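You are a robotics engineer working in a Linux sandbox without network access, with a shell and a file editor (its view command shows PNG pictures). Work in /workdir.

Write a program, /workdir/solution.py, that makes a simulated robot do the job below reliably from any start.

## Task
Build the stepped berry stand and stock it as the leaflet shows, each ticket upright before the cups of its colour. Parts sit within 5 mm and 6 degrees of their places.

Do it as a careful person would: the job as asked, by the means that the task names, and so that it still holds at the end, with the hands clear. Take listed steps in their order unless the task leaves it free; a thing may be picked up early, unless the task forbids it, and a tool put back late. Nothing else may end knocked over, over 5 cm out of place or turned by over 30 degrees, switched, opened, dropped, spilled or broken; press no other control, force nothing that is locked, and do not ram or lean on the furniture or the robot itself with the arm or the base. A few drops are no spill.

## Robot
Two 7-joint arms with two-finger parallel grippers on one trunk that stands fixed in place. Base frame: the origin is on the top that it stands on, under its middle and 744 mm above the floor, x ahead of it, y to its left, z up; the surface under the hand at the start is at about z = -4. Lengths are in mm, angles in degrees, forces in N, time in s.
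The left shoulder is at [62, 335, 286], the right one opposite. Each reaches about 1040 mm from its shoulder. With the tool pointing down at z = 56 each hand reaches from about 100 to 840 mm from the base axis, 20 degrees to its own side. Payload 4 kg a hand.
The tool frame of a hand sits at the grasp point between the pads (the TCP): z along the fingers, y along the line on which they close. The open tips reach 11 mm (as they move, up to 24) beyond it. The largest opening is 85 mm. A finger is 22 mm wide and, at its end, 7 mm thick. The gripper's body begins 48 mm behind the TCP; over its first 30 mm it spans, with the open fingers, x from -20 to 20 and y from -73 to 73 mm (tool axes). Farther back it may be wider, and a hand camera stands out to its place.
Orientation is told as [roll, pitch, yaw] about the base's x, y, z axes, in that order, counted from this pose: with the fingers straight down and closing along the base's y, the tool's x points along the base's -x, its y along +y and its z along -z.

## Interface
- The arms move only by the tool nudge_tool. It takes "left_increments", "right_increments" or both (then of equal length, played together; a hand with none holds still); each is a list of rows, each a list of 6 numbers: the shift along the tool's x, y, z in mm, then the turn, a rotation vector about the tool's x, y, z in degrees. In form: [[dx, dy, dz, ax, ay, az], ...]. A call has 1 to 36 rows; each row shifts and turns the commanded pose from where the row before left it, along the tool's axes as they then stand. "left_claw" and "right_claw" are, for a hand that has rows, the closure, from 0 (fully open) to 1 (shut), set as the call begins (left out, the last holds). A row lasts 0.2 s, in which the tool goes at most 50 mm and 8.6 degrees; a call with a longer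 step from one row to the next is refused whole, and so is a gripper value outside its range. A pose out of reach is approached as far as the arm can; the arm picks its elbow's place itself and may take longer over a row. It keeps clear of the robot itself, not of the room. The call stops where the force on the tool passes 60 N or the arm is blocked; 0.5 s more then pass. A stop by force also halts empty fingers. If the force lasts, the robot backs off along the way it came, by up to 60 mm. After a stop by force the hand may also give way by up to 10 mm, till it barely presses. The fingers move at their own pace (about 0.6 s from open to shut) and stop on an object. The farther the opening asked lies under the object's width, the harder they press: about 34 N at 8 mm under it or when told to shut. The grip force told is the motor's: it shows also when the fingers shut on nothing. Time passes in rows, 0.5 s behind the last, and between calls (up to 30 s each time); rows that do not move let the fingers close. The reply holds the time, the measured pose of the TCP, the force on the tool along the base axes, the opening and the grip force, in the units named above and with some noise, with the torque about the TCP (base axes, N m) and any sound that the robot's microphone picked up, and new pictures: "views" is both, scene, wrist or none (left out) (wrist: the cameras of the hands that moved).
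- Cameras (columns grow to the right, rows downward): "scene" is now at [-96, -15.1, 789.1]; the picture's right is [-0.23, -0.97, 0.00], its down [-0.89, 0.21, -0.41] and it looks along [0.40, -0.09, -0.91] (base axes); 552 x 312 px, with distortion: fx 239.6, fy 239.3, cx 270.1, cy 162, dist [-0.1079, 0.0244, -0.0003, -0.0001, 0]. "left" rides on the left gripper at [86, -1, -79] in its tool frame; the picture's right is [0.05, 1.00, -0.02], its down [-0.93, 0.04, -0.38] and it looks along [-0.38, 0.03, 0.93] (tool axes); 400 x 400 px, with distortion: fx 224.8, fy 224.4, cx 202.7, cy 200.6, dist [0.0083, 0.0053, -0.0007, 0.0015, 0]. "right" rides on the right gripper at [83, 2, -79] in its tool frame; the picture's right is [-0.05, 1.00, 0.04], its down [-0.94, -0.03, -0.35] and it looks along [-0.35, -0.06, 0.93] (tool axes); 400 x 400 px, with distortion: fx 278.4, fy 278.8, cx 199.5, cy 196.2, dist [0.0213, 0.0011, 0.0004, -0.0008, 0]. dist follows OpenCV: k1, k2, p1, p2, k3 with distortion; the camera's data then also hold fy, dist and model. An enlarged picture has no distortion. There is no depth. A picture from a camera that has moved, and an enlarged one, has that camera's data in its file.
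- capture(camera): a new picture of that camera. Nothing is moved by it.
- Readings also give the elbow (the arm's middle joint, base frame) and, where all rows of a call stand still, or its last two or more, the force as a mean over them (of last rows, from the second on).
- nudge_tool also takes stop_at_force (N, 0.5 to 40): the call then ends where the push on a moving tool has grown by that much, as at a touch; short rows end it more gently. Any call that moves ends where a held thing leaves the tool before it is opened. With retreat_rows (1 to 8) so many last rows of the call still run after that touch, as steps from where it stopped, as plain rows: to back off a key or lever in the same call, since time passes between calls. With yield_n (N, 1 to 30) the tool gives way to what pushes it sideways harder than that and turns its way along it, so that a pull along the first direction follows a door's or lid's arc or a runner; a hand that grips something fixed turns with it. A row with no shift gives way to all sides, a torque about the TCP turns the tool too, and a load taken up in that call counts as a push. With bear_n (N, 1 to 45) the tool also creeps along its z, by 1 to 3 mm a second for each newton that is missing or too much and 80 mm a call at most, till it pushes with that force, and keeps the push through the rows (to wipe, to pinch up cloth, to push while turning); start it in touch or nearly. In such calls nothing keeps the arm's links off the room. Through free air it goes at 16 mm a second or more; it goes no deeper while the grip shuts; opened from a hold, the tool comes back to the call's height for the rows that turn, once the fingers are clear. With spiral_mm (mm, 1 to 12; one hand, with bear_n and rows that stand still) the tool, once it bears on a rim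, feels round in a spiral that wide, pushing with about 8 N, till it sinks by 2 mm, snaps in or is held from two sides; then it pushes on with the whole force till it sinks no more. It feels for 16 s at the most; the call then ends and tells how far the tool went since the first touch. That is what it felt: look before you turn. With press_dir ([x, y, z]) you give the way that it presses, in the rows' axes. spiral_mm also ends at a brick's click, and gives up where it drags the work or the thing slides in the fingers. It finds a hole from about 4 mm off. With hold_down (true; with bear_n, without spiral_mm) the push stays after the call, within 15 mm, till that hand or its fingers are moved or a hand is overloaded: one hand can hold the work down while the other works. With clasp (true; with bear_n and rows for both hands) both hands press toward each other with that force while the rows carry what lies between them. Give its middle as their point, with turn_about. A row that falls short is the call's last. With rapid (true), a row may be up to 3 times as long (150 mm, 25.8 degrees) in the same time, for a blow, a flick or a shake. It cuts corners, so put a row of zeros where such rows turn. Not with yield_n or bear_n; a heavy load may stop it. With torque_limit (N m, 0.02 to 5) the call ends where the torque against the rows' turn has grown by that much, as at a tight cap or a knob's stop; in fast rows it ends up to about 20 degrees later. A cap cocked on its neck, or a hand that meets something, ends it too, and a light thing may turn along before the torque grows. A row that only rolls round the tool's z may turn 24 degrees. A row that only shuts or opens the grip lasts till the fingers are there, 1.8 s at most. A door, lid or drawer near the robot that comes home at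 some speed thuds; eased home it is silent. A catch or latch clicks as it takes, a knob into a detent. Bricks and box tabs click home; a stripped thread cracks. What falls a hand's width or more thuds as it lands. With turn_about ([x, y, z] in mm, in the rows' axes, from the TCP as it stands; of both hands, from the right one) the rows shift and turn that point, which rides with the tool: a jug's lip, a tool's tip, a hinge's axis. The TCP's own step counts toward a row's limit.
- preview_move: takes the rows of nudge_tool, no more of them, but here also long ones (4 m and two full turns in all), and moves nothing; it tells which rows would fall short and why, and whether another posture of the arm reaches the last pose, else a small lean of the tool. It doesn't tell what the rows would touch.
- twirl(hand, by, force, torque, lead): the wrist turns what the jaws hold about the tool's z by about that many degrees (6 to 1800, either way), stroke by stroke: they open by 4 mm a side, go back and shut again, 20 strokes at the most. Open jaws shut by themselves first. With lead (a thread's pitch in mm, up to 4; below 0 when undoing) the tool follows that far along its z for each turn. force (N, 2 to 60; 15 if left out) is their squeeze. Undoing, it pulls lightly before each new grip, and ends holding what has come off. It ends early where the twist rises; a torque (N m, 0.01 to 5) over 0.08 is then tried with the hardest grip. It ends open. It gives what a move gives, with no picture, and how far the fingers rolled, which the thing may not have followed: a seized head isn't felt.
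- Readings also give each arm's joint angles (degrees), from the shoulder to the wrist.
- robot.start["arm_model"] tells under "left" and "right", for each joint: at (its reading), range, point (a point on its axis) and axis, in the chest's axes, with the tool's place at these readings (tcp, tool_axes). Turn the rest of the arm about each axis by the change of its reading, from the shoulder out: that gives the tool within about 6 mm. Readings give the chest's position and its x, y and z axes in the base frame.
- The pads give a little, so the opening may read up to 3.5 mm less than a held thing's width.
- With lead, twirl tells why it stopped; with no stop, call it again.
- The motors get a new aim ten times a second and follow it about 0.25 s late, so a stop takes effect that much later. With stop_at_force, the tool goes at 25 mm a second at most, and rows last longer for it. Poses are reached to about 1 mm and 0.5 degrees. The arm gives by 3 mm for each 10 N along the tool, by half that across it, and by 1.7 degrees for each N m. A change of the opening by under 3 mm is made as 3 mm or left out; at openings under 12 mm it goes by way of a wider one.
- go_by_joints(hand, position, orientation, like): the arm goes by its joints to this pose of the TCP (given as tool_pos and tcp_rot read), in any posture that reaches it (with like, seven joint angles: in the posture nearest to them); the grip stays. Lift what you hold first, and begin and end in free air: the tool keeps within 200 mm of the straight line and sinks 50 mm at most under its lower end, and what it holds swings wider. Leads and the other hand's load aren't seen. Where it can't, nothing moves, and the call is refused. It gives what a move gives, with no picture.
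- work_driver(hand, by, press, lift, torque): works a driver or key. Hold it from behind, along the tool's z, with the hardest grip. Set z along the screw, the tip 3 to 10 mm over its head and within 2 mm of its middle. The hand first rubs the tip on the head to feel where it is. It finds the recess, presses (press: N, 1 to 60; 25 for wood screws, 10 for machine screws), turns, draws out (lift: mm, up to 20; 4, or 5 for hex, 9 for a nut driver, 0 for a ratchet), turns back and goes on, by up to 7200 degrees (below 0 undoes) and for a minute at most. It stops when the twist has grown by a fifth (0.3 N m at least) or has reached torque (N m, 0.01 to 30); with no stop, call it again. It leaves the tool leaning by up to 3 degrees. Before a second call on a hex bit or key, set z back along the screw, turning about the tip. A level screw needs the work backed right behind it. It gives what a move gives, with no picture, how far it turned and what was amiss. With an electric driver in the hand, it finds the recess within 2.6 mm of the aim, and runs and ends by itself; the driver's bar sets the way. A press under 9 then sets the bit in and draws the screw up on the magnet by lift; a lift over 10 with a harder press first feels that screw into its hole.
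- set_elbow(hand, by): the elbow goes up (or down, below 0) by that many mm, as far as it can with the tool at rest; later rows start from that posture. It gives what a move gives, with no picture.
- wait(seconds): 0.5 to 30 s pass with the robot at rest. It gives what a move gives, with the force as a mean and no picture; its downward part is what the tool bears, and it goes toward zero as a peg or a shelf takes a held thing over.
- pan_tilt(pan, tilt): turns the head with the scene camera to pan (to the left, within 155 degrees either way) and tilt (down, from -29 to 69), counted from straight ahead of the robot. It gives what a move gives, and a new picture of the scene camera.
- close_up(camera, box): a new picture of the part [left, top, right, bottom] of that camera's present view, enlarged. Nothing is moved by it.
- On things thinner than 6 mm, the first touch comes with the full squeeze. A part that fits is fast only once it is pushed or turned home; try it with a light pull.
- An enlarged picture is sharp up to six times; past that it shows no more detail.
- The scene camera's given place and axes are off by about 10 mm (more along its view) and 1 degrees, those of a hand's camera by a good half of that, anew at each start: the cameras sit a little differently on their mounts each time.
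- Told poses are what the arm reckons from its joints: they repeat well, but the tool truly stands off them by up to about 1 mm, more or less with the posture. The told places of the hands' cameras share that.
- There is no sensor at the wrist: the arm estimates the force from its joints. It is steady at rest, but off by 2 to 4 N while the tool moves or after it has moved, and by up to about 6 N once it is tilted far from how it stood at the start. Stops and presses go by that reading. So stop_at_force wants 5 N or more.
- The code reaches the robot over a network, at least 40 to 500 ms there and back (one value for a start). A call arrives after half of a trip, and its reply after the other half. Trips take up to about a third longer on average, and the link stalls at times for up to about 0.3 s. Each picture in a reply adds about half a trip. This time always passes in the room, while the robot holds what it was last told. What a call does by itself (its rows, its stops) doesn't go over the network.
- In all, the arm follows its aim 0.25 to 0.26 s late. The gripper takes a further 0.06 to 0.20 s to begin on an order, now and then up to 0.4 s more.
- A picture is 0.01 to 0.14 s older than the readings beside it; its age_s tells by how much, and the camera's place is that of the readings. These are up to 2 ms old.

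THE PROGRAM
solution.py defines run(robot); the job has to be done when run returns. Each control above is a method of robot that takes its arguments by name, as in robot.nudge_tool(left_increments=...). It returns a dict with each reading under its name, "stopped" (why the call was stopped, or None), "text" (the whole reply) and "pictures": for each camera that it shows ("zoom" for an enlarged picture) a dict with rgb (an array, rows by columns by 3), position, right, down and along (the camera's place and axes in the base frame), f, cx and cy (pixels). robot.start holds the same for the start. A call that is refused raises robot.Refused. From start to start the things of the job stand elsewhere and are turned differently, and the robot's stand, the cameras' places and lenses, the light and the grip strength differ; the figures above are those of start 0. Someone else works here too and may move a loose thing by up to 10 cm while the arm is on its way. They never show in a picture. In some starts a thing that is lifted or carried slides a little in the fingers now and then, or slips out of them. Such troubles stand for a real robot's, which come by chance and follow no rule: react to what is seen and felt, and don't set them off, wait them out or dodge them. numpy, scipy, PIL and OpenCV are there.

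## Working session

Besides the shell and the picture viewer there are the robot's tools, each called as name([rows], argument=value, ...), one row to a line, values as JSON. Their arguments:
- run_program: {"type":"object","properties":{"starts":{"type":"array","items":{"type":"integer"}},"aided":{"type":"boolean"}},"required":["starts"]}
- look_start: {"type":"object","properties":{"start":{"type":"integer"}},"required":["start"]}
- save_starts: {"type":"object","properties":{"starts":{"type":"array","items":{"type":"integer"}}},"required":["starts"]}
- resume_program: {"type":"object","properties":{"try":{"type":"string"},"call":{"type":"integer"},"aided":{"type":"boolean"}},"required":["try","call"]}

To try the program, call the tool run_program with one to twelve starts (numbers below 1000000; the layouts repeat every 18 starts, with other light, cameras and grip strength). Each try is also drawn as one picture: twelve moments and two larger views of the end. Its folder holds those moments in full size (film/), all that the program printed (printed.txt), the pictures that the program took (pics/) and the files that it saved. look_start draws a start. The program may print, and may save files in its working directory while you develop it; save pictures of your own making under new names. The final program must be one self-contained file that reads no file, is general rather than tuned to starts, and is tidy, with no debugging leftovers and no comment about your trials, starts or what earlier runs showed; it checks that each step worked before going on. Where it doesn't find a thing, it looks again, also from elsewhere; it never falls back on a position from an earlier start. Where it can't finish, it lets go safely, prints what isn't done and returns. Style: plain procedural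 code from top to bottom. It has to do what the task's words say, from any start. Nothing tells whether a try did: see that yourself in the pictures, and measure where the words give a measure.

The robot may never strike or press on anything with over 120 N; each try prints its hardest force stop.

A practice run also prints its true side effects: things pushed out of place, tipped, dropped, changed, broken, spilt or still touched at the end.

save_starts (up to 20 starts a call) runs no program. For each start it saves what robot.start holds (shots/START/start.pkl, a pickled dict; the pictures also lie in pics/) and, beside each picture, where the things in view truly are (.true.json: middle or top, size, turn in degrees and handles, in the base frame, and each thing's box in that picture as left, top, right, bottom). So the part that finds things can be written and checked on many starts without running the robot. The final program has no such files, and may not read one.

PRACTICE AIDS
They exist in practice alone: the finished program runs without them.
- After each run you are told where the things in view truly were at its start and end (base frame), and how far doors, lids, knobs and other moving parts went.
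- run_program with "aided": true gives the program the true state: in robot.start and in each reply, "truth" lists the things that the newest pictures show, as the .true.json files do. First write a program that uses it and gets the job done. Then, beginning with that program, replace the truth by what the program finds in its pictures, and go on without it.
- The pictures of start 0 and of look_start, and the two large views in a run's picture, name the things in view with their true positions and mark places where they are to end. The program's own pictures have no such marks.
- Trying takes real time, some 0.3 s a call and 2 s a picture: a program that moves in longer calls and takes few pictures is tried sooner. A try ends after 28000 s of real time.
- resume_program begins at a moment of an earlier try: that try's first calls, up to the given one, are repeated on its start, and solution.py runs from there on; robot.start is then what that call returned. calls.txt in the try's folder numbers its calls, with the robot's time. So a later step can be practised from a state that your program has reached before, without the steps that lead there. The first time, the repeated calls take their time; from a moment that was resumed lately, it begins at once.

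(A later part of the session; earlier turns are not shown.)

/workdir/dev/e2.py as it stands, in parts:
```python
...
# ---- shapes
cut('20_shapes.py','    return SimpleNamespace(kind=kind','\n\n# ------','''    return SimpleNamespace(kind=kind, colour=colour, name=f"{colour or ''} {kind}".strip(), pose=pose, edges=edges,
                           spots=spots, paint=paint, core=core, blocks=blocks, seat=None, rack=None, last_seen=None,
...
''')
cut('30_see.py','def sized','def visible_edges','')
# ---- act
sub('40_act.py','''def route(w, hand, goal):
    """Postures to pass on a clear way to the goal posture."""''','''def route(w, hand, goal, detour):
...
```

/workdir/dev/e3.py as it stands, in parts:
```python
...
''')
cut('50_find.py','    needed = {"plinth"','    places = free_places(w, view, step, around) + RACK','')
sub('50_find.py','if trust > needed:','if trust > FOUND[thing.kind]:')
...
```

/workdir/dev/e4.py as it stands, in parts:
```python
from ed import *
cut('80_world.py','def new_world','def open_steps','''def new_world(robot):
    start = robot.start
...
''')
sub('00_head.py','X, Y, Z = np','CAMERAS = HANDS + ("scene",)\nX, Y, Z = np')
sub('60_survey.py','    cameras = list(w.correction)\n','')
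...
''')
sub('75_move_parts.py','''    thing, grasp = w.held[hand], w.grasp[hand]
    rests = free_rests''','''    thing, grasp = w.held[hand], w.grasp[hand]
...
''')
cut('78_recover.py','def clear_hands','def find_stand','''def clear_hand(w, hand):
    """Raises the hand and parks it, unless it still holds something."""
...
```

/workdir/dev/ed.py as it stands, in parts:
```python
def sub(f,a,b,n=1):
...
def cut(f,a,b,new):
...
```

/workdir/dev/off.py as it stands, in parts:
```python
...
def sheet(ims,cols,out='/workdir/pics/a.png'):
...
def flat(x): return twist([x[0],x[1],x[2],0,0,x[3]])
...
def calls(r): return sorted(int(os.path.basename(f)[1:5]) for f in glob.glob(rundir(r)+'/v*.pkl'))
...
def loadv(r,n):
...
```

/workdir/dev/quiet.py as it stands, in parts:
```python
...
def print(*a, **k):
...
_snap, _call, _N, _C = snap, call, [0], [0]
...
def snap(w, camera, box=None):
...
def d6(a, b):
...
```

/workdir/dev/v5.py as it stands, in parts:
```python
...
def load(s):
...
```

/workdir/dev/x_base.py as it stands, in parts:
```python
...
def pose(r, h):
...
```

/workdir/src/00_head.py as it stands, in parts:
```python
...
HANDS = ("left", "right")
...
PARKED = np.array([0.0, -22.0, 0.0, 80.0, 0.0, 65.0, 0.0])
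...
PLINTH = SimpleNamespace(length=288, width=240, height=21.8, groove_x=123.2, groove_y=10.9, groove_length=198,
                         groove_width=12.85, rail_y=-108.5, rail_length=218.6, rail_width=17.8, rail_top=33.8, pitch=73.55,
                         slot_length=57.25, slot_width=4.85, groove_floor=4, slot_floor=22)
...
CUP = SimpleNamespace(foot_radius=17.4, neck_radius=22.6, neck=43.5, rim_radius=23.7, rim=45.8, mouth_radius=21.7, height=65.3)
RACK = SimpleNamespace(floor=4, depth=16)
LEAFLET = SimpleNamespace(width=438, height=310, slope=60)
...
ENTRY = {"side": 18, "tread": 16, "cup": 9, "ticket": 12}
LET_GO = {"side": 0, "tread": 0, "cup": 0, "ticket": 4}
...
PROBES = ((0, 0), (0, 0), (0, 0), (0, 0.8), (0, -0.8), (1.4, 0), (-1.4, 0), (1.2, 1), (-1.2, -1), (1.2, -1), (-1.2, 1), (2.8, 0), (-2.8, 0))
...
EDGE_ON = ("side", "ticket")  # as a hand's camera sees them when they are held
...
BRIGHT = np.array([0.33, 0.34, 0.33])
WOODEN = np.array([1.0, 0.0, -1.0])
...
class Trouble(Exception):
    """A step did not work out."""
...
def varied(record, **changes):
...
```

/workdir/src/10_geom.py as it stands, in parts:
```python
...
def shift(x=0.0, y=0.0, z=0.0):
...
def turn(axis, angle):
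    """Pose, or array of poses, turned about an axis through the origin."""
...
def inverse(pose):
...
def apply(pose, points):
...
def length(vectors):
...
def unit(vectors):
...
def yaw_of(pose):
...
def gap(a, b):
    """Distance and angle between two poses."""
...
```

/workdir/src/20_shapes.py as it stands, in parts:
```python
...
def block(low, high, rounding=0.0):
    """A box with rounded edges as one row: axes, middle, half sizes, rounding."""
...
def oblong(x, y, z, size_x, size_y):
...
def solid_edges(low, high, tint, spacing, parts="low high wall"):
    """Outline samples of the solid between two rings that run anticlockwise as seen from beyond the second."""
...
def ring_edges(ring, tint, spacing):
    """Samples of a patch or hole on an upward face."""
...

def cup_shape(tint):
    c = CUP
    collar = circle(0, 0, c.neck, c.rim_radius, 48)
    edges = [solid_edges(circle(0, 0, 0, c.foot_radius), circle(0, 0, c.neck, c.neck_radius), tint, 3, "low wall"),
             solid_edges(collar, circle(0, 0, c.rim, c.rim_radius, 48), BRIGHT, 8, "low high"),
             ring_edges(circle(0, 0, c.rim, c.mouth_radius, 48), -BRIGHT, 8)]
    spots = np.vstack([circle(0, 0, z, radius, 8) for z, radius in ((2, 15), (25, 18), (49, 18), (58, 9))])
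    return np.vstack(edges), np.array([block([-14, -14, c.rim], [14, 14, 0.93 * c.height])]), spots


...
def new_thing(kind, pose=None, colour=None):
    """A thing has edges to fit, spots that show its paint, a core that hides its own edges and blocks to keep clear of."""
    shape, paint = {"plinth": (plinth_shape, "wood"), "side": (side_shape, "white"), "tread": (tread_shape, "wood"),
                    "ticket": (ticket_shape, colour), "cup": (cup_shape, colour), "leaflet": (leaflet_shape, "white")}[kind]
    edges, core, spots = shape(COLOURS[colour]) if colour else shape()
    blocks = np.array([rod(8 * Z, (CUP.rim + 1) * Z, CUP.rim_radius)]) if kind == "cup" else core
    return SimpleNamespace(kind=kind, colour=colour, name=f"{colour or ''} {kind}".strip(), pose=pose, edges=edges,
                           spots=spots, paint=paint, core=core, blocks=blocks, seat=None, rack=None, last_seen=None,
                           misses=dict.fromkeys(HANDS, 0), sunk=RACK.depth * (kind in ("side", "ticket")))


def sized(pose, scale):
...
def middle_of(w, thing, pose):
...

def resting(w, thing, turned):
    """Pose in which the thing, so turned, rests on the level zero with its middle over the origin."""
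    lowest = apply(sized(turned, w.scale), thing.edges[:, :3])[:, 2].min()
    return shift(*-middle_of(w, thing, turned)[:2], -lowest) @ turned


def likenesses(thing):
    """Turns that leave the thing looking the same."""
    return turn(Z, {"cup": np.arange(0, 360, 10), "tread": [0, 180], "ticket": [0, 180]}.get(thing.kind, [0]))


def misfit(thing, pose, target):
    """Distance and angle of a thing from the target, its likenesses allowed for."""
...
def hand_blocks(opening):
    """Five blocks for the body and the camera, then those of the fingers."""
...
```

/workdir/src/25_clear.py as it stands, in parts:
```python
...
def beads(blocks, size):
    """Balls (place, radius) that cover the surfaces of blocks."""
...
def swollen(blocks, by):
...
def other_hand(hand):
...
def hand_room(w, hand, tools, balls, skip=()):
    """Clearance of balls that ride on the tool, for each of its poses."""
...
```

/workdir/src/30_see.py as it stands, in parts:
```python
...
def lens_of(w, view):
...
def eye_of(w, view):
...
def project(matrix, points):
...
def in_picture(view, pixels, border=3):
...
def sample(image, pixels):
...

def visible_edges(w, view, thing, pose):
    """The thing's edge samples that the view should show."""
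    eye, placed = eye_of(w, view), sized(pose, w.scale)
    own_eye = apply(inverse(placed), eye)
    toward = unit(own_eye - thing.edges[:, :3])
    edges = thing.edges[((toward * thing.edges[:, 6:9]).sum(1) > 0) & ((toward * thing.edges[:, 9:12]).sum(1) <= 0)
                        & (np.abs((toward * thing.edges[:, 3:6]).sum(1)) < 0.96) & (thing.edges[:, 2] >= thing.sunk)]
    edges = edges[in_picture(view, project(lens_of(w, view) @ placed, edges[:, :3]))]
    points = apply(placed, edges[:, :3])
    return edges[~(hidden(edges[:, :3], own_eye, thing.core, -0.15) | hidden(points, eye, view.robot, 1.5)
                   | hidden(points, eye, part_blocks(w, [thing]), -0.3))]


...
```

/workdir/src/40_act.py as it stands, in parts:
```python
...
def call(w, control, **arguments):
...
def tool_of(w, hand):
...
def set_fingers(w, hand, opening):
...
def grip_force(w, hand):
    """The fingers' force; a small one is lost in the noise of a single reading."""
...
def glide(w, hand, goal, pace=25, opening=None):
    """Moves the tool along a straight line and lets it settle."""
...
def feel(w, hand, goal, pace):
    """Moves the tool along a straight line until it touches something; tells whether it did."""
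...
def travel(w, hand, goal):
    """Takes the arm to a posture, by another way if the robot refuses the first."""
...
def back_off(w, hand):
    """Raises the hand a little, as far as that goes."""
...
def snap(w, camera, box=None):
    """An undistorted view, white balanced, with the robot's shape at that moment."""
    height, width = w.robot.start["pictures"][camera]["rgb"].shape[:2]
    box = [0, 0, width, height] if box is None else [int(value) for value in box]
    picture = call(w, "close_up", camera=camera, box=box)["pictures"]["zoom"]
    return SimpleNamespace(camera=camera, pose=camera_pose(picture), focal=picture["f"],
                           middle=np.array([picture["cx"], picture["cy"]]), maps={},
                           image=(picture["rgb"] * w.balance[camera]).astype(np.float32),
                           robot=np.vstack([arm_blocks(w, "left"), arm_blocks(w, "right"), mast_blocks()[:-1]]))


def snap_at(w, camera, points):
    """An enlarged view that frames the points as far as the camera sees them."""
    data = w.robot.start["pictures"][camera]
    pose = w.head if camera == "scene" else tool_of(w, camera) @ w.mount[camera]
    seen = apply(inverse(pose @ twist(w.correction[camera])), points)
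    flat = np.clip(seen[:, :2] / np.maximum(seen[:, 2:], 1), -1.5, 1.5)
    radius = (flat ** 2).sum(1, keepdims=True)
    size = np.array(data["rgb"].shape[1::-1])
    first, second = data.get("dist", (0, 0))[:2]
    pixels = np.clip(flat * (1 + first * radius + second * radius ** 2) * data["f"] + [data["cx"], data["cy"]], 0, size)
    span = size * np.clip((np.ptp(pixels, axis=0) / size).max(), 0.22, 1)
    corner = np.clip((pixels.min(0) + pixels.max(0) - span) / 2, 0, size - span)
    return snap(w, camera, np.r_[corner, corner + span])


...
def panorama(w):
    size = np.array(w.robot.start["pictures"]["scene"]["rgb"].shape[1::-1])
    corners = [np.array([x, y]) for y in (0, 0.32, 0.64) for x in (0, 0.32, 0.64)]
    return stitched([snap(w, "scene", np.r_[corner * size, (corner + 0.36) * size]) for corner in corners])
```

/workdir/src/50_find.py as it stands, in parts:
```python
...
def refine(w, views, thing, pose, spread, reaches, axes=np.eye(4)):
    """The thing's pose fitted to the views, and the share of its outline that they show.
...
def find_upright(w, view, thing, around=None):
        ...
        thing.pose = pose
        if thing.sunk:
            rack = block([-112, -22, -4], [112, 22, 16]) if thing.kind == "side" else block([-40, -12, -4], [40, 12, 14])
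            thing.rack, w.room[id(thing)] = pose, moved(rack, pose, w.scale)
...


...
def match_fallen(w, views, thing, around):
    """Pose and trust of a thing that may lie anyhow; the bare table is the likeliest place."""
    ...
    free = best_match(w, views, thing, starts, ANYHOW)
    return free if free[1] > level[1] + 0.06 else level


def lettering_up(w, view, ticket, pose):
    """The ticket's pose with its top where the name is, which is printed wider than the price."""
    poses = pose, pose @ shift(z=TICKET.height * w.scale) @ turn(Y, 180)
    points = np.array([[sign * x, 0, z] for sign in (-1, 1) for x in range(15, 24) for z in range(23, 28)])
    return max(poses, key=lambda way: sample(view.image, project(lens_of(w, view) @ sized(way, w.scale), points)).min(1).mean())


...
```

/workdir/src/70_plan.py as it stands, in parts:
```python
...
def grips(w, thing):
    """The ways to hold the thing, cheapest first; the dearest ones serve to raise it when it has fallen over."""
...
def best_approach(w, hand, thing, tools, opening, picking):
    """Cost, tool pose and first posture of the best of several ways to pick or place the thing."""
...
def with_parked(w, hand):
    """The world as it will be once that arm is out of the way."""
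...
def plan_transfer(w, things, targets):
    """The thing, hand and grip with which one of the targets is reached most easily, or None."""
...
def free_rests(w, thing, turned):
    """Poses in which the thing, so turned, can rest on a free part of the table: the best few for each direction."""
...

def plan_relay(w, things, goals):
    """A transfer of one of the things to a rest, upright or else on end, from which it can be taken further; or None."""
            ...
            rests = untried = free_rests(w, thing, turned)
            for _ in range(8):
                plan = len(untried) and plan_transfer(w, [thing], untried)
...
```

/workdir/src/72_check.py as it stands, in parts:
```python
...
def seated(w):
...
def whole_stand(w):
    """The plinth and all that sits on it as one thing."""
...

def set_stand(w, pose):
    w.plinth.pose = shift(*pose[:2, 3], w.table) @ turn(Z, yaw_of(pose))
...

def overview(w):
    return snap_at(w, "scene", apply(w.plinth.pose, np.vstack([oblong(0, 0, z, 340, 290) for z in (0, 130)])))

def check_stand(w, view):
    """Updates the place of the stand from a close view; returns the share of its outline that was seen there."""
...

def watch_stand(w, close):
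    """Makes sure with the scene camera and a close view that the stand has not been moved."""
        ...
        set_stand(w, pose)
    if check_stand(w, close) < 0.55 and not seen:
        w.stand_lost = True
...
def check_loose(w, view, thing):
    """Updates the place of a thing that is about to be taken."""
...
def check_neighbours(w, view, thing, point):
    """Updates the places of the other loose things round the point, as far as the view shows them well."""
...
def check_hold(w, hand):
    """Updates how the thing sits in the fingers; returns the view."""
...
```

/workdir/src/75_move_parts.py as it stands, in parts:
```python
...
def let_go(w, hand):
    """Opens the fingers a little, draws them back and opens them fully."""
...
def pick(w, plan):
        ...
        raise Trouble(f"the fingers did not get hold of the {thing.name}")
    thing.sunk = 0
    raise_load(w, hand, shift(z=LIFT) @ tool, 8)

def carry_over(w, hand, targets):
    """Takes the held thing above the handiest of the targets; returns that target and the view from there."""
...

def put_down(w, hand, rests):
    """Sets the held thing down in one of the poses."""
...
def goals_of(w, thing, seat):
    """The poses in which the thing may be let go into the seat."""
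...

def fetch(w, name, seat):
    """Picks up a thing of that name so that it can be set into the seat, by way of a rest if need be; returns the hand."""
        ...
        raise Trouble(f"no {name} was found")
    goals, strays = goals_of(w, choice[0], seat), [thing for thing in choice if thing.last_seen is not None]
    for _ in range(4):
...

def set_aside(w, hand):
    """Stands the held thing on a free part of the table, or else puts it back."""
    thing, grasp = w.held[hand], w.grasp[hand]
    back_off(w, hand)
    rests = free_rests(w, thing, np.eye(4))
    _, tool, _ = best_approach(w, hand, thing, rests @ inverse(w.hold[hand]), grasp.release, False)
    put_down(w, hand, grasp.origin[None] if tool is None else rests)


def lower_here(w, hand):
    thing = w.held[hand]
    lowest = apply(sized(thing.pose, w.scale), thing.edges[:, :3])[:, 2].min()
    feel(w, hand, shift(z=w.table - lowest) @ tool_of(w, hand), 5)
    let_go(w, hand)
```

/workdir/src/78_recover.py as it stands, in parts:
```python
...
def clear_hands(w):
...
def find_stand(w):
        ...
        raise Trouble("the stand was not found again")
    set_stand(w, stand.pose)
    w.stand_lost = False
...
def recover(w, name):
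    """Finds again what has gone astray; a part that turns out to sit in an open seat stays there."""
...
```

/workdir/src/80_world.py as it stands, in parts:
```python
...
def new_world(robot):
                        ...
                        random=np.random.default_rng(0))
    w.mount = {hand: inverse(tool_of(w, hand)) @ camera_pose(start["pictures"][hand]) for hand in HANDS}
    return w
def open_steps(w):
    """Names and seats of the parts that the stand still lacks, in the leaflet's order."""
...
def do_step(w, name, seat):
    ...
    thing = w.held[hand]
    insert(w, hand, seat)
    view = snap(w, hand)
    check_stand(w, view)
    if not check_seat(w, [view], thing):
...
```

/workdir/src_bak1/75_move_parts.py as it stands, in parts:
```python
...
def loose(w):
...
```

View /workdir/pics/a.png

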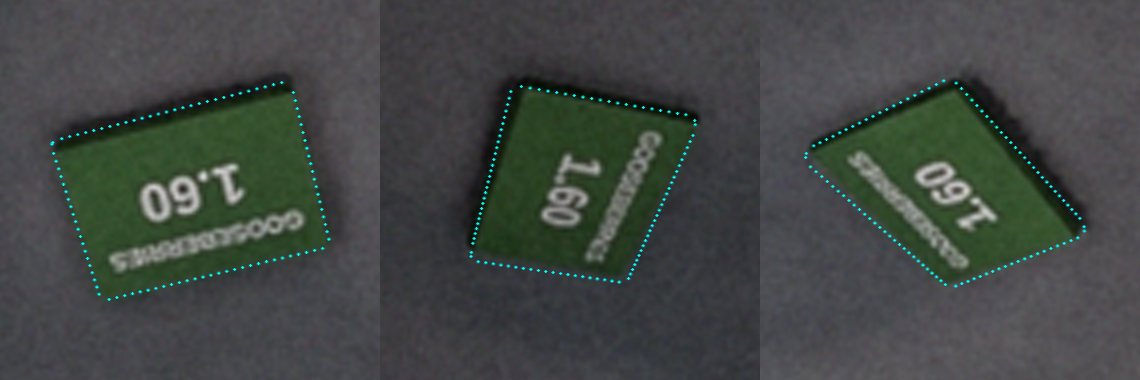

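```bash
cd /workdir && cat > dev/e5.py <<'E'
from ed import *
cut('30_see.py','def visible_edges','    edges = edges[in_picture','''def visible_edges(w, view, thing, pose):
    """The thing's edge samples that the view should show: its outline, or that of its face where a thin part lies flat."""
    eye, placed = eye_of(w, view), sized(pose, w.scale)
    own_eye = apply(inverse(placed), eye)
    along, inner, outer = np.einsum("ni,nji->jn", unit(own_eye - thing.edges[:, :3]), thing.edges[:, 3:12].reshape(-1, 3, 3))
    outline = np.abs(thing.edges[:, 7]) > 0.99 if lies_flat(thing, pose) else outer <= 0
    edges = thing.edges[outline & (inner > 0) & (np.abs(along) < 0.96) & (thing.edges[:, 2] >= thing.sunk)]
''')
sub('20_shapes.py','def likenesses','''def lies_flat(thing, pose):
    return thing.kind in EDGE_ON and abs(pose[2, 1]) > 0.8


def likenesses''')
sub('50_find.py','for z in range(23, 28)','for z in range(28, 33)')
sub('50_find.py','''    return free if free[1] > level[1] + 0.06 else level
''','''    if free[1] <= level[1] + 0.06:
        return level
    if level[0] is not None and np.abs(heights(w, thing, free[0]) - heights(w, thing, level[0])).max() < 5:
        return level[0], free[1]
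    return free
''')
sub('20_shapes.py','''def resting(w, thing, turned):
    """Pose in which the thing, so turned, rests on the level zero with its middle over the origin."""
    lowest = apply(sized(turned, w.scale), thing.edges[:, :3])[:, 2].min()
    return shift(*-middle_of(w, thing, turned)[:2], -lowest) @ turned
''','''def heights(w, thing, pose):
    """The levels of the thing's lowest and highest point."""
    return np.percentile(apply(sized(pose, w.scale), thing.edges[:, :3])[:, 2], [0, 100])


def resting(w, thing, turned):
    """Pose in which the thing, so turned, rests on the level zero with its middle over the origin."""
    return shift(*-middle_of(w, thing, turned)[:2], -heights(w, thing, turned)[0]) @ turned
''')
sub('75_move_parts.py','''    lowest = apply(sized(thing.pose, w.scale), thing.edges[:, :3])[:, 2].min()
    feel(w, hand, shift(z=w.table - lowest) @''','''    feel(w, hand, shift(z=w.table - heights(w, thing, thing.pose)[0]) @''')
sub('40_act.py','''    height, width = w.robot.start["pictures"][camera]["rgb"].shape[:2]
    box = [0, 0, width, height] if box is None else [int(value) for value in box]
''','''    box = [int(value) for value in ([0, 0, *w.cameras[camera]["size"]] if box is None else box)]
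''')
sub('40_act.py','data = w.robot.start["pictures"][camera]','data = w.cameras[camera]')
sub('40_act.py','''    size = np.array(data["rgb"].shape[1::-1])
    first, second =''','''    size, (first, second) = data["size"],''')
sub('40_act.py','size = np.array(w.robot.start["pictures"]["scene"]["rgb"].shape[1::-1])','size = w.cameras["scene"]["size"]')
sub('80_world.py','''    w.mount = {''','''    w.cameras = {camera: {**picture, "rgb": None, "size": np.array(picture["rgb"].shape[1::-1])}
                 for camera, picture in start["pictures"].items()}
    w.mount = {''')
E
cat > dev/x_res.py <<'E'
def resumed(robot, run, n):
    w = SimpleNamespace(**pickle.load(open('/workdir/runs/%s/w%04d.pkl' % (run, n), 'rb')))
    w.robot = robot
    if not hasattr(w, 'cameras'):
        st = pickle.load(open('/workdir/shots/%s/start.pkl' % run.split('start')[1], 'rb'))
        w.cameras = {c: {**p, "rgb": None, "size": np.array(p["rgb"].shape[1::-1])} for c, p in st["pictures"].items()}
    _C[0] = n
    call(w, 'wait', seconds=0.5)
    return w
NAMES = {'red': 'cranberry', 'blue': 'blueberry', 'green': 'gooseberry', None: ''}
def truly(w, thing, camera='scene', near=None):
    tr = [t for t in call(w, 'capture', camera=camera)['truth'] if t['name'].endswith(thing.kind) and t['name'].startswith(NAMES[thing.colour])]
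    near = thing.pose[:3, 3] if near is None else near
    return min(tr, key=lambda t: length(np.array(t['centre'][:2]) - near[:2]), default=None)
def brief(t): return t and (t['centre'], t['yaw'], t['tilt'])
E
cat > dev/x1.py <<'E'
def run(robot):
    w = resumed(robot, '023_start15', 873)
    t = [t for t in loose(w)][0]
    goals = goals_of(w, t, open_steps(w)[0][1])
    plan = plan_relay(w, [t], goals)
    pick(w, plan); hand = plan.hand
    rest, view = carry_over(w, hand, plan.target[None])
    tool = rest @ inverse(w.hold[hand])
    glide(w, hand, shift(z=20) @ tool, 8)
    for z in (3, 2, 1, 0.5, 0, -0.5, -1, -1.5, -2):
        glide(w, hand, shift(z=z) @ tool, 4)
        r = call(w, 'wait', seconds=0.5)
        print(z, d6(tool, tool_of(w, hand)), r[hand + '_wrist_force'], r[hand + '_moment'])
    for rep, z in enumerate((-1, -1, -0.5, -0.5, 0, 0, -2, -2, 0.5, 0.5)):
        glide(w, hand, shift(z=4) @ tool, 4)
        feel(w, hand, shift(z=z) @ tool, 2.5)
        f = call(w, 'wait', seconds=0.5)[hand + '_wrist_force']
        for o in (6.5, 12, 30):
            r = set_fingers(w, hand, o)
            tt = truly(w, t, hand)
            print(z, f, o, r, brief(tt))
            if tt['tilt'] > 3: break
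        set_fingers(w, hand, 0)
E
cd dev && python3 e5.py && cd .. && dev/build.sh dev/quiet.py dev/x_res.py dev/x1.py && python3 dev/lint.py | grep undef
```

```text
(no output)
```

resume_program(try="023_start15", call=873, aided=true)

```text
start 15: the program ran to its end; ended at 1335 s after 125 calls; force stops 0; side effects: bs ticket2 is still touched; picture: runs/024_start15/film.png
truly, at the start (base frame, mm): grooved plinth middle [346.0, -192.0, 13.0], turned -89.0 degrees; stepped side middle [474.0, 135.0, 62.0], turned 92.0 degrees; stepped side middle [528.0, 137.0, 62.0], turned 92.0 degrees; cup tread middle [146.0, -17.0, 1.0], turned -108.0 degrees; cup tread middle [305.0, 157.0, 1.0], turned -89.0 degrees; cup tread middle [402.0, 154.0, 1.0], turned 90.0 degrees; cranberry cup middle [655.0, -604.0, 30.0], turned 153.0 degrees; cranberry cup middle [142.0, -213.0, 30.0], turned 13.0 degrees; cranberry cup middle [355.0, -397.0, 30.0], turned -104.0 degrees; cranberry ticket middle [476.0, -503.0, 20.0], turned -90.0 degrees; blueberry cup middle [345.0, -668.0, 30.0], turned -108.0 degrees; blueberry cup middle [254.0, -447.0, 30.0], turned 9.0 degrees; blueberry ticket middle [476.0, -423.0, 20.0], turned 90.0 degrees; gooseberry cup middle [550.0, -336.0, 30.0], turned -43.0 degrees; gooseberry cup middle [324.0, -522.0, 30.0], turned -164.0 degrees; gooseberry ticket middle [476.0, -583.0, 20.0], turned 90.0 degrees
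truly, at the end (base frame, mm): grooved plinth middle [346.0, -192.0, 13.0], turned -89.0 degrees; stepped side middle [360.0, -326.0, 62.0], turned 1.0 degrees; stepped side middle [357.0, -58.0, 62.0], turned 1.0 degrees; cup tread middle [359.0, -191.0, 80.0], turned -90.0 degrees; cup tread middle [287.0, -193.0, 46.0], turned -90.0 degrees; cup tread middle [430.0, -192.0, 115.0], turned 90.0 degrees; cranberry cup middle [287.0, -112.0, 79.0], turned -96.0 degrees; cranberry cup middle [429.0, -112.0, 148.0], turned -57.0 degrees; cranberry cup middle [358.0, -112.0, 113.0], turned -33.0 degrees; cranberry ticket middle [228.0, -113.0, 40.0], turned -89.0 degrees; blueberry cup middle [429.0, -192.0, 148.0], turned 139.0 degrees; blueberry cup middle [287.0, -192.0, 79.0], turned -58.0 degrees; blueberry cup middle [359.0, -191.0, 113.0], turned 9.0 degrees; blueberry ticket middle [229.0, -193.0, 40.0], turned -90.0 degrees; gooseberry cup middle [432.0, -272.0, 148.0], turned 118.0 degrees; gooseberry cup middle [358.0, -272.0, 113.0], turned -24.0 degrees
```

```bash
cd /workdir && sed 's/  */ /g' runs/024_start15/log.txt | tail -n +8 | cut -c1-120 | head -48
```

```text
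3 [ 0.04 -0.01 -3.65 -0.4 0.2 -0.23] [0.1, 0.3, 0.6] [0.1, -0.05, 0.21]
2 [ 0.1 -0.28 -2.15 0.1 -0.1 0.27] [0.1, -0.8, 1.2] [0.13, -0.06, 0.16]
1 [-0.31 0.42 -0.75 0.1 -0.1 0.27] [0.4, 0.0, 1.9] [-0.07, 0.0, 0.15]
0.5 [ 0.08 0.31 -0.35 0.3 0.4 -0.24] [0.8, -0.5, 0.8] [0.15, 0.08, 0.0]
0 [ 0.17 0.26 -0.25 0.1 -0.1 -0.23] [0.6, 0.8, 1.2] [-0.08, 0.06, 0.02]
-0.5 [-0.26 -0.88 0.15 -0.4 0.2 0.27] [1.5, 0.0, 1.3] [0.2, 0.08, -0.03]
-1 [ 0.15 0.04 0.15 0.1 -0. -0.24] [0.0, 0.0, 3.3] [0.05, 0.05, 0.12]
-1.5 [0.43 0.11 0.15 0.1 0. 0.26] [-0.8, -0.1, 6.9] [-0.18, 0.05, 0.12]
-2 [ 0.54 0.51 0.25 -0.1 -0.1 -0.24] [-0.9, -0.5, 11.8] [0.09, -0.08, 0.02]
-1 [0.8, -2.3, 4.2] 6.5 6.4 ([359.0, 90.0, 16.0], -120.0, 0)
-1 [0.8, -2.3, 4.2] 12 11.6 ([359.0, 89.0, 16.0], -120.0, 0)
-1 [0.8, -2.3, 4.2] 30 30.4 ([359.0, 89.0, 16.0], -120.0, 0)
-1 [0.1, 0.3, -0.1] 6.5 6.8 ([360.0, 91.0, 16.0], -120.0, 0)
-1 [0.1, 0.3, -0.1] 12 11.6 ([360.0, 91.0, 16.0], -120.0, 1)
-1 [0.1, 0.3, -0.1] 30 29.6 ([360.0, 91.0, 16.0], -120.0, 1)
-0.5 [-1.6, 0.5, 0.8] 6.5 6.0 ([361.0, 90.0, 16.0], -120.0, 1)
-0.5 [-1.6, 0.5, 0.8] 12 12.0 ([359.0, 91.0, 16.0], -120.0, 5)
-0.5 [-1.7, 0.3, 0.7] 6.5 6.0 ([359.0, 91.0, 16.0], -120.0, 0)
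-0.5 [-1.7, 0.3, 0.7] 12 12.0 ([361.0, 90.0, 16.0], -120.0, 5)
0 [-1.2, -0.1, 1.3] 6.5 6.8 ([360.0, 91.0, 16.0], -120.0, 0)
0 [-1.2, -0.1, 1.3] 12 11.6 ([360.0, 91.0, 16.0], -120.0, 0)
0 [-1.2, -0.1, 1.3] 30 29.6 ([360.0, 91.0, 16.0], -120.0, 0)
0 [0.4, 0.6, 1.5] 6.5 6.0 ([360.0, 90.0, 16.0], -120.0, 1)
0 [0.4, 0.6, 1.5] 12 12.0 ([361.0, 89.0, 16.0], -120.0, 5)
-2 [-0.4, -0.3, 4.6] 6.5 6.0 ([360.0, 91.0, 16.0], -120.0, 0)
-2 [-0.4, -0.3, 4.6] 12 12.0 ([360.0, 91.0, 16.0], -120.0, 0)
-2 [-0.4, -0.3, 4.6] 30 30.0 ([360.0, 91.0, 16.0], -120.0, 0)
-2 [-1.7, 0.4, 4.7] 6.5 6.0 ([361.0, 91.0, 16.0], -120.0, 0)
-2 [-1.7, 0.4, 4.7] 12 12.0 ([359.0, 92.0, 16.0], -120.0, 6)
0.5 [0.3, 1.2, 0.3] 6.5 6.0 ([360.0, 90.0, 16.0], -120.0, 1)
0.5 [0.3, 1.2, 0.3] 12 12.0 ([362.0, 89.0, 16.0], -120.0, 6)
0.5 [-0.3, 0.9, 0.5] 6.5 6.0 ([361.0, 90.0, 16.0], -120.0, 1)
0.5 [-0.3, 0.9, 0.5] 12 12.0 ([359.0, 91.0, 16.0], -120.0, 6)
```

```bash
cd /workdir && cat > dev/s3.py <<'E'
from off import *
ims=[]
for r in ('023_start15','023_start13','023_start4'):
    best=[]
    for n in calls(r)[::-1]:
        if n>960 or n<750: continue
        w,v=loadv(r,n)
        if v.camera=='scene' or w.held[v.camera]: continue
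        ts=[t for t in w.things if t.kind=='ticket']
        mid=sorted(ts,key=lambda t:t.rack[1,3])[1]
        d=length(eye_of(w,v)-mid.rack[:3,3])
        if d<330 and sum(t.seat is not None for t in ts)==2 and in_picture(v,project(lens_of(w,v),mid.rack[:3,3])): best.append((n,d))
    for n,d in best[-2:]:
        w,v=loadv(r,n)
        t=[t for t in w.things if t.kind=='ticket' and t.seat is None][0]
        print(r,n,w.scale,[apply(inverse(t.pose),o.rack[:3,3])/w.scale for o in w.things if o.kind=='ticket'])
        c=np.mean([apply(inverse(t.pose),o.rack[:3,3])[0]/w.scale for o in w.things if o.kind=='ticket'])
        xs=np.arange(-130,130,.2)+c;ys=np.arange(-16,16,.2)
        P=np.stack(np.meshgrid(xs,ys,12.),-1).reshape(-1,3)
        im=sample(v.image,project(lens_of(w,v)@sized(t.pose,w.scale),P)).reshape(len(ys),-1,3)*1.7
        im[::50,::10]=255;im[::10,::50]=255
        ims.append(np.clip(im,0,255).astype(np.uint8))
sheet(ims,1)
E
cd dev && python3 s3.py
```

```text
023_start15 879 1.08433430642748 [array([75.09,  1.37, -0.02]), array([ 1.35,  1.51, -0.01]), array([147.54,   0.34,  -0.  ])]
023_start15 877 1.08433430642748 [array([75.13,  1.14, -0.02]), array([ 1.38,  1.21, -0.  ]), array([147.58,   0.17,   0.  ])]
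023_start13 931 0.9696819055212189 [array([73.99, -0.3 ,  0.02]), array([ 0.46,  0.2 , -0.  ]), array([147.54,  -0.36,   0.  ])]
023_start13 929 0.9696819055212189 [array([73.98,  0.11,  0.03]), array([ 0.44, -0.24,  0.  ]), array([147.52,   0.9 ,   0.01])]
023_start4 802 1.0503936961964015 [array([73.66, -0.79, -0.02]), array([ 0.51, -0.94, -0.01]), array([147.41,  -0.68,   0.01])]
023_start4 800 1.0503936961964015 [array([73.68, -0.21, -0.01]), array([ 0.52, -0.72, -0.  ]), array([147.42,   0.27,   0.02])]
```

View /workdir/pics/a.png

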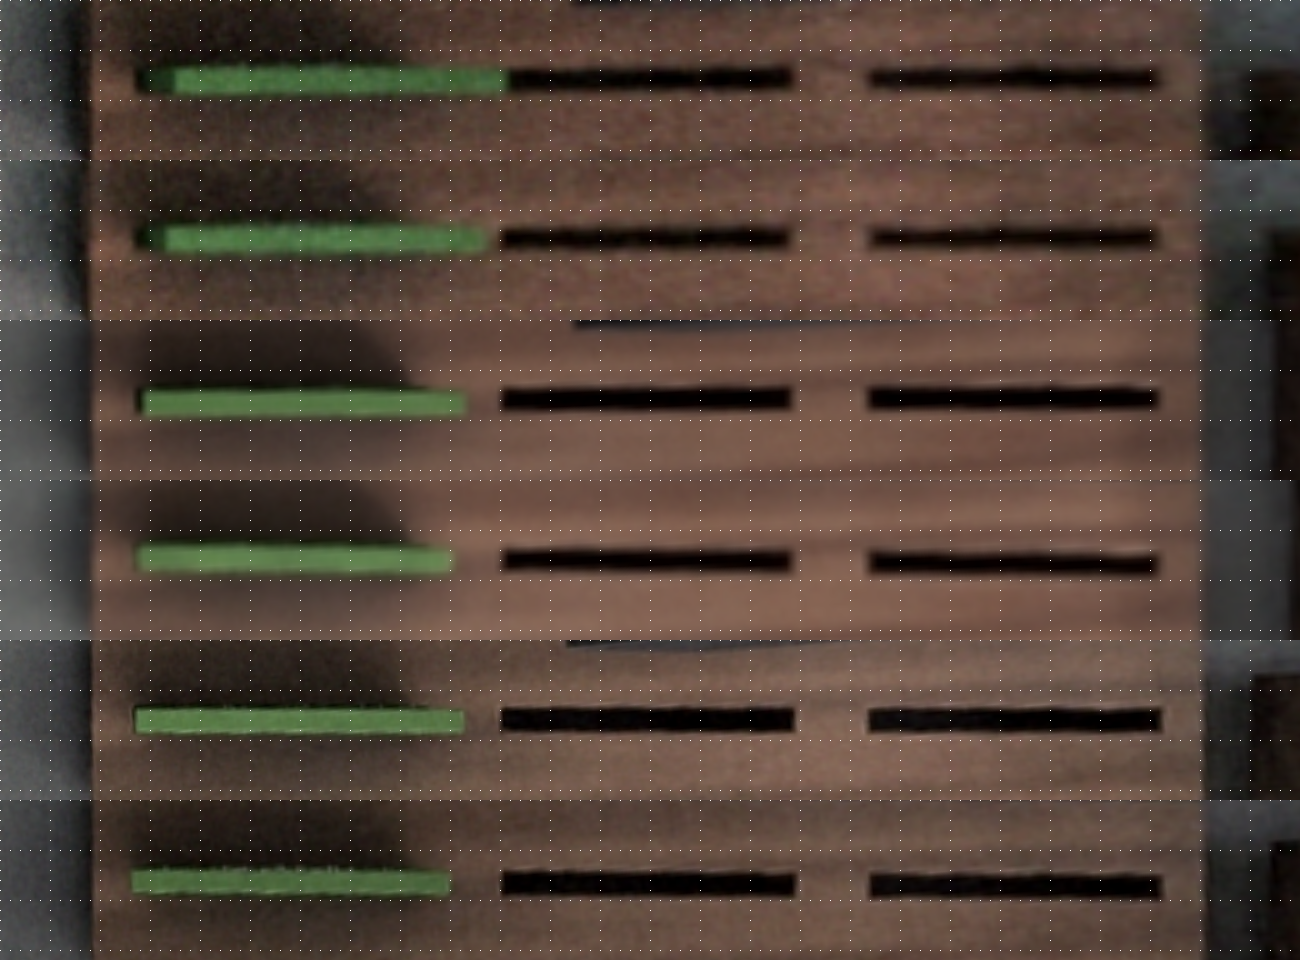

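```bash
cd /workdir && cat > dev/s4.py <<'E'
from off import *
for r in ('023_start15','023_start13','023_start4','023_start5','023_start8'):
  out=[]
  for n in calls(r):
    if n>960 or n<750: continue
    w,v=loadv(r,n)
    if v.camera=='scene' or w.held[v.camera]: continue
    for t in w.things:
      if t.kind=='ticket' and t.seat is None and t.sunk and t.pose is not None:
        e=apply(inverse(t.pose),eye_of(w,v))
        if abs(e[1])<4 and e[2]<230:
            ys=np.arange(-22,22,.1)
            P=np.stack(np.meshgrid(np.arange(-25,25,1.),ys,12.),-1).reshape(-1,3)
            im=sample(v.image,project(lens_of(w,v)@sized(t.pose,w.scale),P)).reshape(len(ys),-1,3).mean(1)@WOODEN
            g=ndimage.gaussian_filter1d(im,6,order=1); out.append(round(ys[g.argmin()]-ys[g.argmax()],1))
  print(r,w.scale,np.median(out))
E
cd dev && python3 s4.py; cat > e6.py <<'E'
from ed import *
sub('00_head.py','RACK = SimpleNamespace(floor=4, depth=16)','RACK = SimpleNamespace(floor=4, depth=16, bar_top=12, bar_width=29.8)')
sub('20_shapes.py','def cup_shape','''def slot_shape():
    """One ticket's share of the bar in which the tickets are laid out."""
    size = PLINTH.pitch, RACK.bar_width
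    bar = solid_edges(oblong(0, 0, -RACK.floor, *size), oblong(0, 0, RACK.bar_top, *size), WOODEN, 3)
    slot = ring_edges(oblong(0, 0, RACK.bar_top, PLINTH.slot_length, PLINTH.slot_width), -BRIGHT, 2)
    blocks = [block([-size[0] / 2, -size[1] / 2, -RACK.floor], [size[0] / 2, size[1] / 2, RACK.bar_top])]
    return np.vstack([bar[np.abs(bar[:, 3]) > 0.9], slot]), np.array(blocks), oblong(0, 0, RACK.bar_top, 40, 18)


def cup_shape''')
cut('20_shapes.py','    shape, paint = {','    edges, core, spots','''    shape, paint = {"plinth": (plinth_shape, "wood"), "side": (side_shape, "white"), "tread": (tread_shape, "wood"),
                    "ticket": (ticket_shape, colour), "cup": (cup_shape, colour), "slot": (slot_shape, "wood"),
                    "leaflet": (leaflet_shape, "white")}[kind]
''')
sub('50_find.py','block([-40, -12, -4], [40, 12, 14])','swollen(new_thing("slot").blocks, 1)')
cut('72_check.py','def set_stand','def overview','''def set_base(w, base, pose):
    """Notes a new place of the plinth, with all that sits on it, or of a slot of the rack."""
    base.pose = shift(*pose[:2, 3], base.pose[2, 3]) @ turn(Z, yaw_of(pose))
    for thing in seated(w):
        thing.pose = w.plinth.pose @ thing.seat


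''')
cut('72_check.py','def check_stand','def watch_stand','''def check_base(w, view, base):
    """Updates the place of the stand or of a slot from a close view; returns the share of its outline that was seen."""
    pose, support = refine(varied(w, things=loose(w)), [view], whole_stand(w) if base is w.plinth else base, base.pose,
                           [3, 3, 0.3, 0.01, 0.01, 1], [8, 5, 3, 2, 2])
    print("  stand", d6(base.pose, pose)[[0, 1, 2, 5]], round(support, 2))  # DEV
    if support < 0.25 or gap(pose, base.pose)[0] > 5:
        return 0.0
    set_base(w, base, pose)
    return support


''')
sub('72_check.py','set_stand(w, pose)','set_base(w, w.plinth, pose)')
sub('72_check.py','check_stand(w, close)','check_base(w, close, w.plinth)')
sub('78_recover.py','set_stand(w, stand.pose)','set_base(w, w.plinth, stand.pose)')
sub('78_recover.py','check_stand(w, view)','check_base(w, view, w.plinth)')
sub('80_world.py','check_stand(w, view)','check_base(w, view, w.plinth)')
sub('80_world.py','    insert(w, hand, seat)\n','    thing.seat = insert(w, hand, w.plinth, seat)\n')
cut('75_move_parts.py','def put_down','def fetch','''def goals_of(thing, seated_pose):
    """The poses in which the thing may be let go into its seat."""
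    return seated_pose @ shift(z=LET_GO[thing.kind]) @ likenesses(thing)


def insert(w, hand, base, seat):
    """Sets the held thing into a seat of the base; returns the seat turned the way in which the thing went in."""
    thing, grasp = w.held[hand], w.grasp[hand]
    entry, free = ENTRY[thing.kind] * w.scale, LET_GO[thing.kind]
    for attempt, (x, y) in enumerate(PROBES):
        grasp.slid |= attempt == 2 and thing.kind in EDGE_ON
        if attempt == 0 or grasp.slid:
            target, view = carry_over(w, hand, goals_of(thing, base.pose @ seat))
            seat = inverse(base.pose) @ target @ shift(z=-free)
            if base is w.plinth:
                watch_stand(w, view)
        glide(w, hand, base.pose @ seat @ shift(x, y, entry + 10) @ inverse(w.hold[hand]), 8)
        check_base(w, check_hold(w, hand), base)
        if grasp.slid and attempt % 3 < 2:
            continue
        tool = base.pose @ seat @ shift(x, y) @ inverse(w.hold[hand])
        for height in (6, 3):
            glide(w, hand, shift(z=entry + height) @ tool, 4)
        feel(w, hand, shift(z=free - 1) @ tool, 2.5)
        check_hold(w, hand)
        distance, angle = misfit(thing, thing.pose, base.pose @ seat @ shift(z=free))
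        print("  in", d6(base.pose @ seat, thing.pose))  # DEV
        if distance < 0.42 * (entry - free) and angle < (5 if thing.colour else 2.5):
            let_go(w, hand)
            thing.pose = base.pose @ seat
            return seat
        glide(w, hand, shift(z=8) @ tool_of(w, hand), 4)
    raise Trouble(f"the {thing.name} did not go into its seat")


def put_down(w, hand, rests):
    """Sets the held thing down in one of the poses."""
    thing = w.held[hand]
    rest, view = carry_over(w, hand, rests)
    check_neighbours(w, view, thing, rest[:3, 3])
    if any(gap(rest, slot)[0] < 1 for slot in free_slots(w, thing)):
        insert(w, hand, new_thing("slot", rest), np.eye(4))
        thing.sunk = RACK.depth
        return
    glide(w, hand, shift(z=30) @ rest @ inverse(w.hold[hand]), 8)
    check_hold(w, hand)
    glide(w, hand, shift(z=20) @ rest @ inverse(w.hold[hand]), 6)
    feel(w, hand, shift(z=-1.5) @ rest @ inverse(w.hold[hand]), 2.5)
    let_go(w, hand)
    thing.pose = rest


''')
sub('75_move_parts.py','''    goals, strays = goals_of(w, choice[0], seat), [thing''','''    goals = goals_of(choice[0], w.plinth.pose @ seat)
    strays = [thing''')
cut('75_move_parts.py','def set_aside','def lower_here','''def set_aside(w, hand):
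    """Puts the held thing in a safe place, or else back where it was."""
    thing, grasp = w.held[hand], w.grasp[hand]
    back_off(w, hand)
    rests = next(rest_choices(w, thing))
    reachable = len(rests) and best_approach(w, hand, thing, rests @ inverse(w.hold[hand]), grasp.release, False)[0] < np.inf
    put_down(w, hand, rests if reachable else grasp.origin[None])


''')
sub('75_move_parts.py','''    thing.sunk = 0
    raise_load''','''    if thing.sunk and gap(thing.rack, thing.pose)[0] < 8:
        thing.rack = shift(*thing.pose[:2, 3], thing.rack[2, 3]) @ turn(Z, yaw_of(thing.pose))
    thing.sunk = 0
    raise_load''')
cut('70_plan.py','def plan_relay','            for _ in range(8)','''def free_slots(w, thing):
    """Poses in which the thing, if it is a ticket, can stand in the rack."""
    tickets = [other for other in w.things if other.kind == thing.kind == "ticket"]
    taken = [other.pose for other in tickets if other is not thing and other.pose is not None]
    return np.reshape([other.rack @ likenesses(thing) for other in tickets
                       if other.rack is not None and all(gap(other.rack, pose)[0] > 45 for pose in taken)], (-1, 4, 4))


def rest_choices(w, thing):
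    """Groups of poses in which the thing can be put down, the safest first: in the rack, upright on the table, on end."""
    if thing.kind == "ticket":
        yield free_slots(w, thing)
    for angle in {"side": (0, 90), "tread": (0, 90, -90)}.get(thing.kind, [0]):
        yield free_rests(w, thing, turn(Y, angle))


def plan_relay(w, things, goals):
    """A transfer of one of the things to a rest from which it can be taken further, or None."""
    for thing in things:
        onward = goals
        for rests in rest_choices(w, thing):
            untried = rests
''')
E
python3 e6.py; cat > x2.py <<'E'
def run(robot):
    w = resumed(robot, '023_start15', 902)
    clear_hands(w)
    recover(w, 'green ticket')
    t = loose(w)[0]
    print(t.pose, brief(truly(w, t)))
    goals = goals_of(t, w.plinth.pose @ open_steps(w)[0][1])
    plan = plan_transfer(w, [t], goals)
    print('direct', bool(plan))
    plan = plan or plan_relay(w, [t], goals)
    hand = plan.hand; g = inverse(t.pose) @ plan.tool
    travel(w, other_hand(hand), PARKED); travel(w, hand, plan.joints)
    check_loose(w, snap(w, hand), t)
    glide(w, hand, t.pose @ g @ shift(z=-40), 10, plan.grip.width + 6)
    check_loose(w, snap(w, hand), t)
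    tool = t.pose @ g
    for z in (6, 3, 2, 1, 0.5, 0, -0.5, -1, -1.5, -2, -2.5, -3, -3.5, -4, -4.5, -5):
        glide(w, hand, shift(z=z) @ tool, 4)
        r = call(w, 'wait', seconds=0.5)
        print(z, (tool_of(w, hand) - tool)[2, 3].round(1), r[hand + '_wrist_force'])
        if r[hand + '_wrist_force'][2] > 8: break
    tool = shift(z=z + 1.7) @ tool
    glide(w, hand, tool, 4)
    snap(w, hand)
    for k in np.r_[np.arange(-1.5, 3, 0.3), 4, 6, 8]:
        set_fingers(w, hand, plan.grip.width - k + 3.6)
        r = set_fingers(w, hand, plan.grip.width - k)
        f = grip_force(w, hand)
        s = ''
        if f > 0.3:
            glide(w, hand, shift(z=10) @ tool, 5); call(w, 'wait', seconds=0.5)
            s = brief(truly(w, t, hand)), w.reading[hand + '_grip_force']
            glide(w, hand, tool, 5); call(w, 'wait', seconds=0.5)
        print(round(k, 1), round(r - plan.grip.width, 1), round(f, 2), s)
    snap(w, hand)
E
cd .. && dev/build.sh dev/quiet.py dev/x_res.py dev/x2.py && python3 dev/lint.py | grep undef
```

```text
023_start15 1.08433430642748 35.2
023_start13 0.9696819055212189 5.2
023_start4 1.0503936961964015 35.849999999999994
023_start5 0.9391881185433042 20.25
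023_start8 0.9301917519230218 4.9
```

resume_program(try="023_start15", call=902, aided=true)

```text
start 15: the program crashed; ended at 1283 s after 17 calls; force stops 0; side effects: none; picture: runs/025_start15/film.png
truly, at the start (base frame, mm): grooved plinth middle [346.0, -192.0, 13.0], turned -89.0 degrees; stepped side middle [474.0, 135.0, 62.0], turned 92.0 degrees; stepped side middle [528.0, 137.0, 62.0], turned 92.0 degrees; cup tread middle [146.0, -17.0, 1.0], turned -108.0 degrees; cup tread middle [305.0, 157.0, 1.0], turned -89.0 degrees; cup tread middle [402.0, 154.0, 1.0], turned 90.0 degrees; cranberry cup middle [655.0, -604.0, 30.0], turned 153.0 degrees; cranberry cup middle [142.0, -213.0, 30.0], turned 13.0 degrees; cranberry cup middle [355.0, -397.0, 30.0], turned -104.0 degrees; cranberry ticket middle [476.0, -503.0, 20.0], turned -90.0 degrees; blueberry cup middle [345.0, -668.0, 30.0], turned -108.0 degrees; blueberry cup middle [254.0, -447.0, 30.0], turned 9.0 degrees; blueberry ticket middle [476.0, -423.0, 20.0], turned 90.0 degrees; gooseberry cup middle [550.0, -336.0, 30.0], turned -43.0 degrees; gooseberry cup middle [324.0, -522.0, 30.0], turned -164.0 degrees; gooseberry ticket middle [476.0, -583.0, 20.0], turned 90.0 degrees
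truly, at the end (base frame, mm): grooved plinth middle [346.0, -192.0, 13.0], turned -89.0 degrees; stepped side middle [360.0, -326.0, 62.0], turned 1.0 degrees; stepped side middle [357.0, -58.0, 62.0], turned 1.0 degrees; cup tread middle [359.0, -191.0, 80.0], turned -90.0 degrees; cup tread middle [287.0, -193.0, 46.0], turned -90.0 degrees; cup tread middle [430.0, -192.0, 115.0], turned 90.0 degrees; cranberry cup middle [287.0, -112.0, 79.0], turned -96.0 degrees; cranberry cup middle [429.0, -112.0, 148.0], turned -57.0 degrees; cranberry cup middle [358.0, -112.0, 113.0], turned -33.0 degrees; cranberry ticket middle [228.0, -113.0, 40.0], turned -89.0 degrees; blueberry cup middle [429.0, -192.0, 148.0], turned 139.0 degrees; blueberry cup middle [287.0, -192.0, 79.0], turned -58.0 degrees; blueberry cup middle [359.0, -191.0, 113.0], turned 9.0 degrees; blueberry ticket middle [229.0, -193.0, 40.0], turned -90.0 degrees; gooseberry cup middle [432.0, -272.0, 148.0], turned 118.0 degrees; gooseberry cup middle [358.0, -272.0, 113.0], turned -24.0 degrees
Traceback (most recent call last):
  File "solution.py", line 2080, in run
    hand = plan.hand; g = inverse(t.pose) @ plan.tool
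           ^^^^^^^^^
AttributeError: 'NoneType' object has no attribute 'hand'
```

```bash
cd /workdir && cat runs/025_start15/log.txt | cut -c1-150; cd dev; sed -i 's/^            g=ndimage.*/            g=ndimage.gaussian_filter1d(im,6,order=1)*(np.abs(ys)>10); out.append(round(ys[g.argmin()]-ys[g.argmax()],1))/' s4.py; python3 s4.py
cat > s5.py <<'E'
from off import *
r='025_start15';ns=calls(r)
w,v=loadv(r,ns[-1])
views=[loadv(r,n)[1] for n in ns[-3:]]
t=loose(w)[0]; mid=middle_of(w,t,t.pose); t.pose=None
t.pose=lettering_up(w,views[0],t,match_fallen(w,views,t,(mid,80))[0])
print(middle_of(w,t,t.pose))
for g in grips(w,t):
    if g.width<20: continue
    for h in HANDS:
        W=with_parked(w,other_hand(h))
        tools=t.pose@likenesses(t)@g.pose
        balls=beads(hand_blocks(g.opening),6)
        print(h,round(g.cost,1),[hand_room(varied(W,table=w.table-12),h,tools@shift(z=-z),balls,[t]).max().round() for z in (0,35,100)],tools[tools[:,2,2].argmin(),:3,2],best_approach(W,h,t,tools,g.opening,True)[0],[best_approach(W,h,t,R@g.pose,g.width+8.5,False)[0] for R in [goals_of(t,w.plinth.pose@open_steps(w)[0][1]),*rest_choices(w,t)]])
E
python3 s5.py
```

```text
  SEEK green ticket scene (array([348.41,  98.52,  -3.79]), 90) 1.0
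  EXAMINE green ticket (array([333.11, 107.44,  -4.11]), 90) 0.97
[[ -0.51  -0.    -0.86 359.3 ]
 [ -0.86  -0.     0.51  92.08]
 [ -0.     1.    -0.    -4.11]
 [  0.     0.     0.     1.  ]] None
direct False
023_start15 1.08433430642748 36.0
023_start13 0.9696819055212189 35.9
023_start4 1.0503936961964015 35.95
023_start5 0.9391881185433042 35.7
023_start8 0.9301917519230218 35.6
[333.1  107.46  -4.11]
left 35.6 [np.float64(17.0), np.float64(45.0), np.float64(59.0)] [ 0.53 -0.31 -0.79] inf [inf, np.float64(inf), np.float64(0.3527635531897363)]
right 35.6 [np.float64(17.0), np.float64(45.0), np.float64(49.0)] [ 0.53 -0.31 -0.79] inf [inf, np.float64(inf), np.float64(2.548578904134706)]
left 37.9 [np.float64(17.0), np.float64(42.0), np.float64(40.0)] [ 0.61 -0.36 -0.71] inf [inf, np.float64(inf), np.float64(0.008453864993712368)]
right 37.9 [np.float64(17.0), np.float64(42.0), np.float64(24.0)] [ 0.61 -0.36 -0.71] inf [inf, np.float64(inf), np.float64(0.026515999307371592)]
left 40.6 [np.float64(15.0), np.float64(43.0), np.float64(59.0)] [ 0.53 -0.31 -0.79] inf [inf, np.float64(inf), np.float64(0.009471301154069025)]
right 40.6 [np.float64(15.0), np.float64(43.0), np.float64(49.0)] [ 0.53 -0.31 -0.79] inf [inf, np.float64(inf), np.float64(0.2855101420938607)]
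left 42.9 [np.float64(15.0), np.float64(40.0), np.float64(40.0)] [ 0.61 -0.36 -0.71] inf [inf, np.float64(inf), np.float64(0.008453864993712368)]
right 42.9 [np.float64(15.0), np.float64(40.0), np.float64(24.0)] [ 0.61 -0.36 -0.71] inf [inf, np.float64(inf), np.float64(0.026515999307371592)]
```

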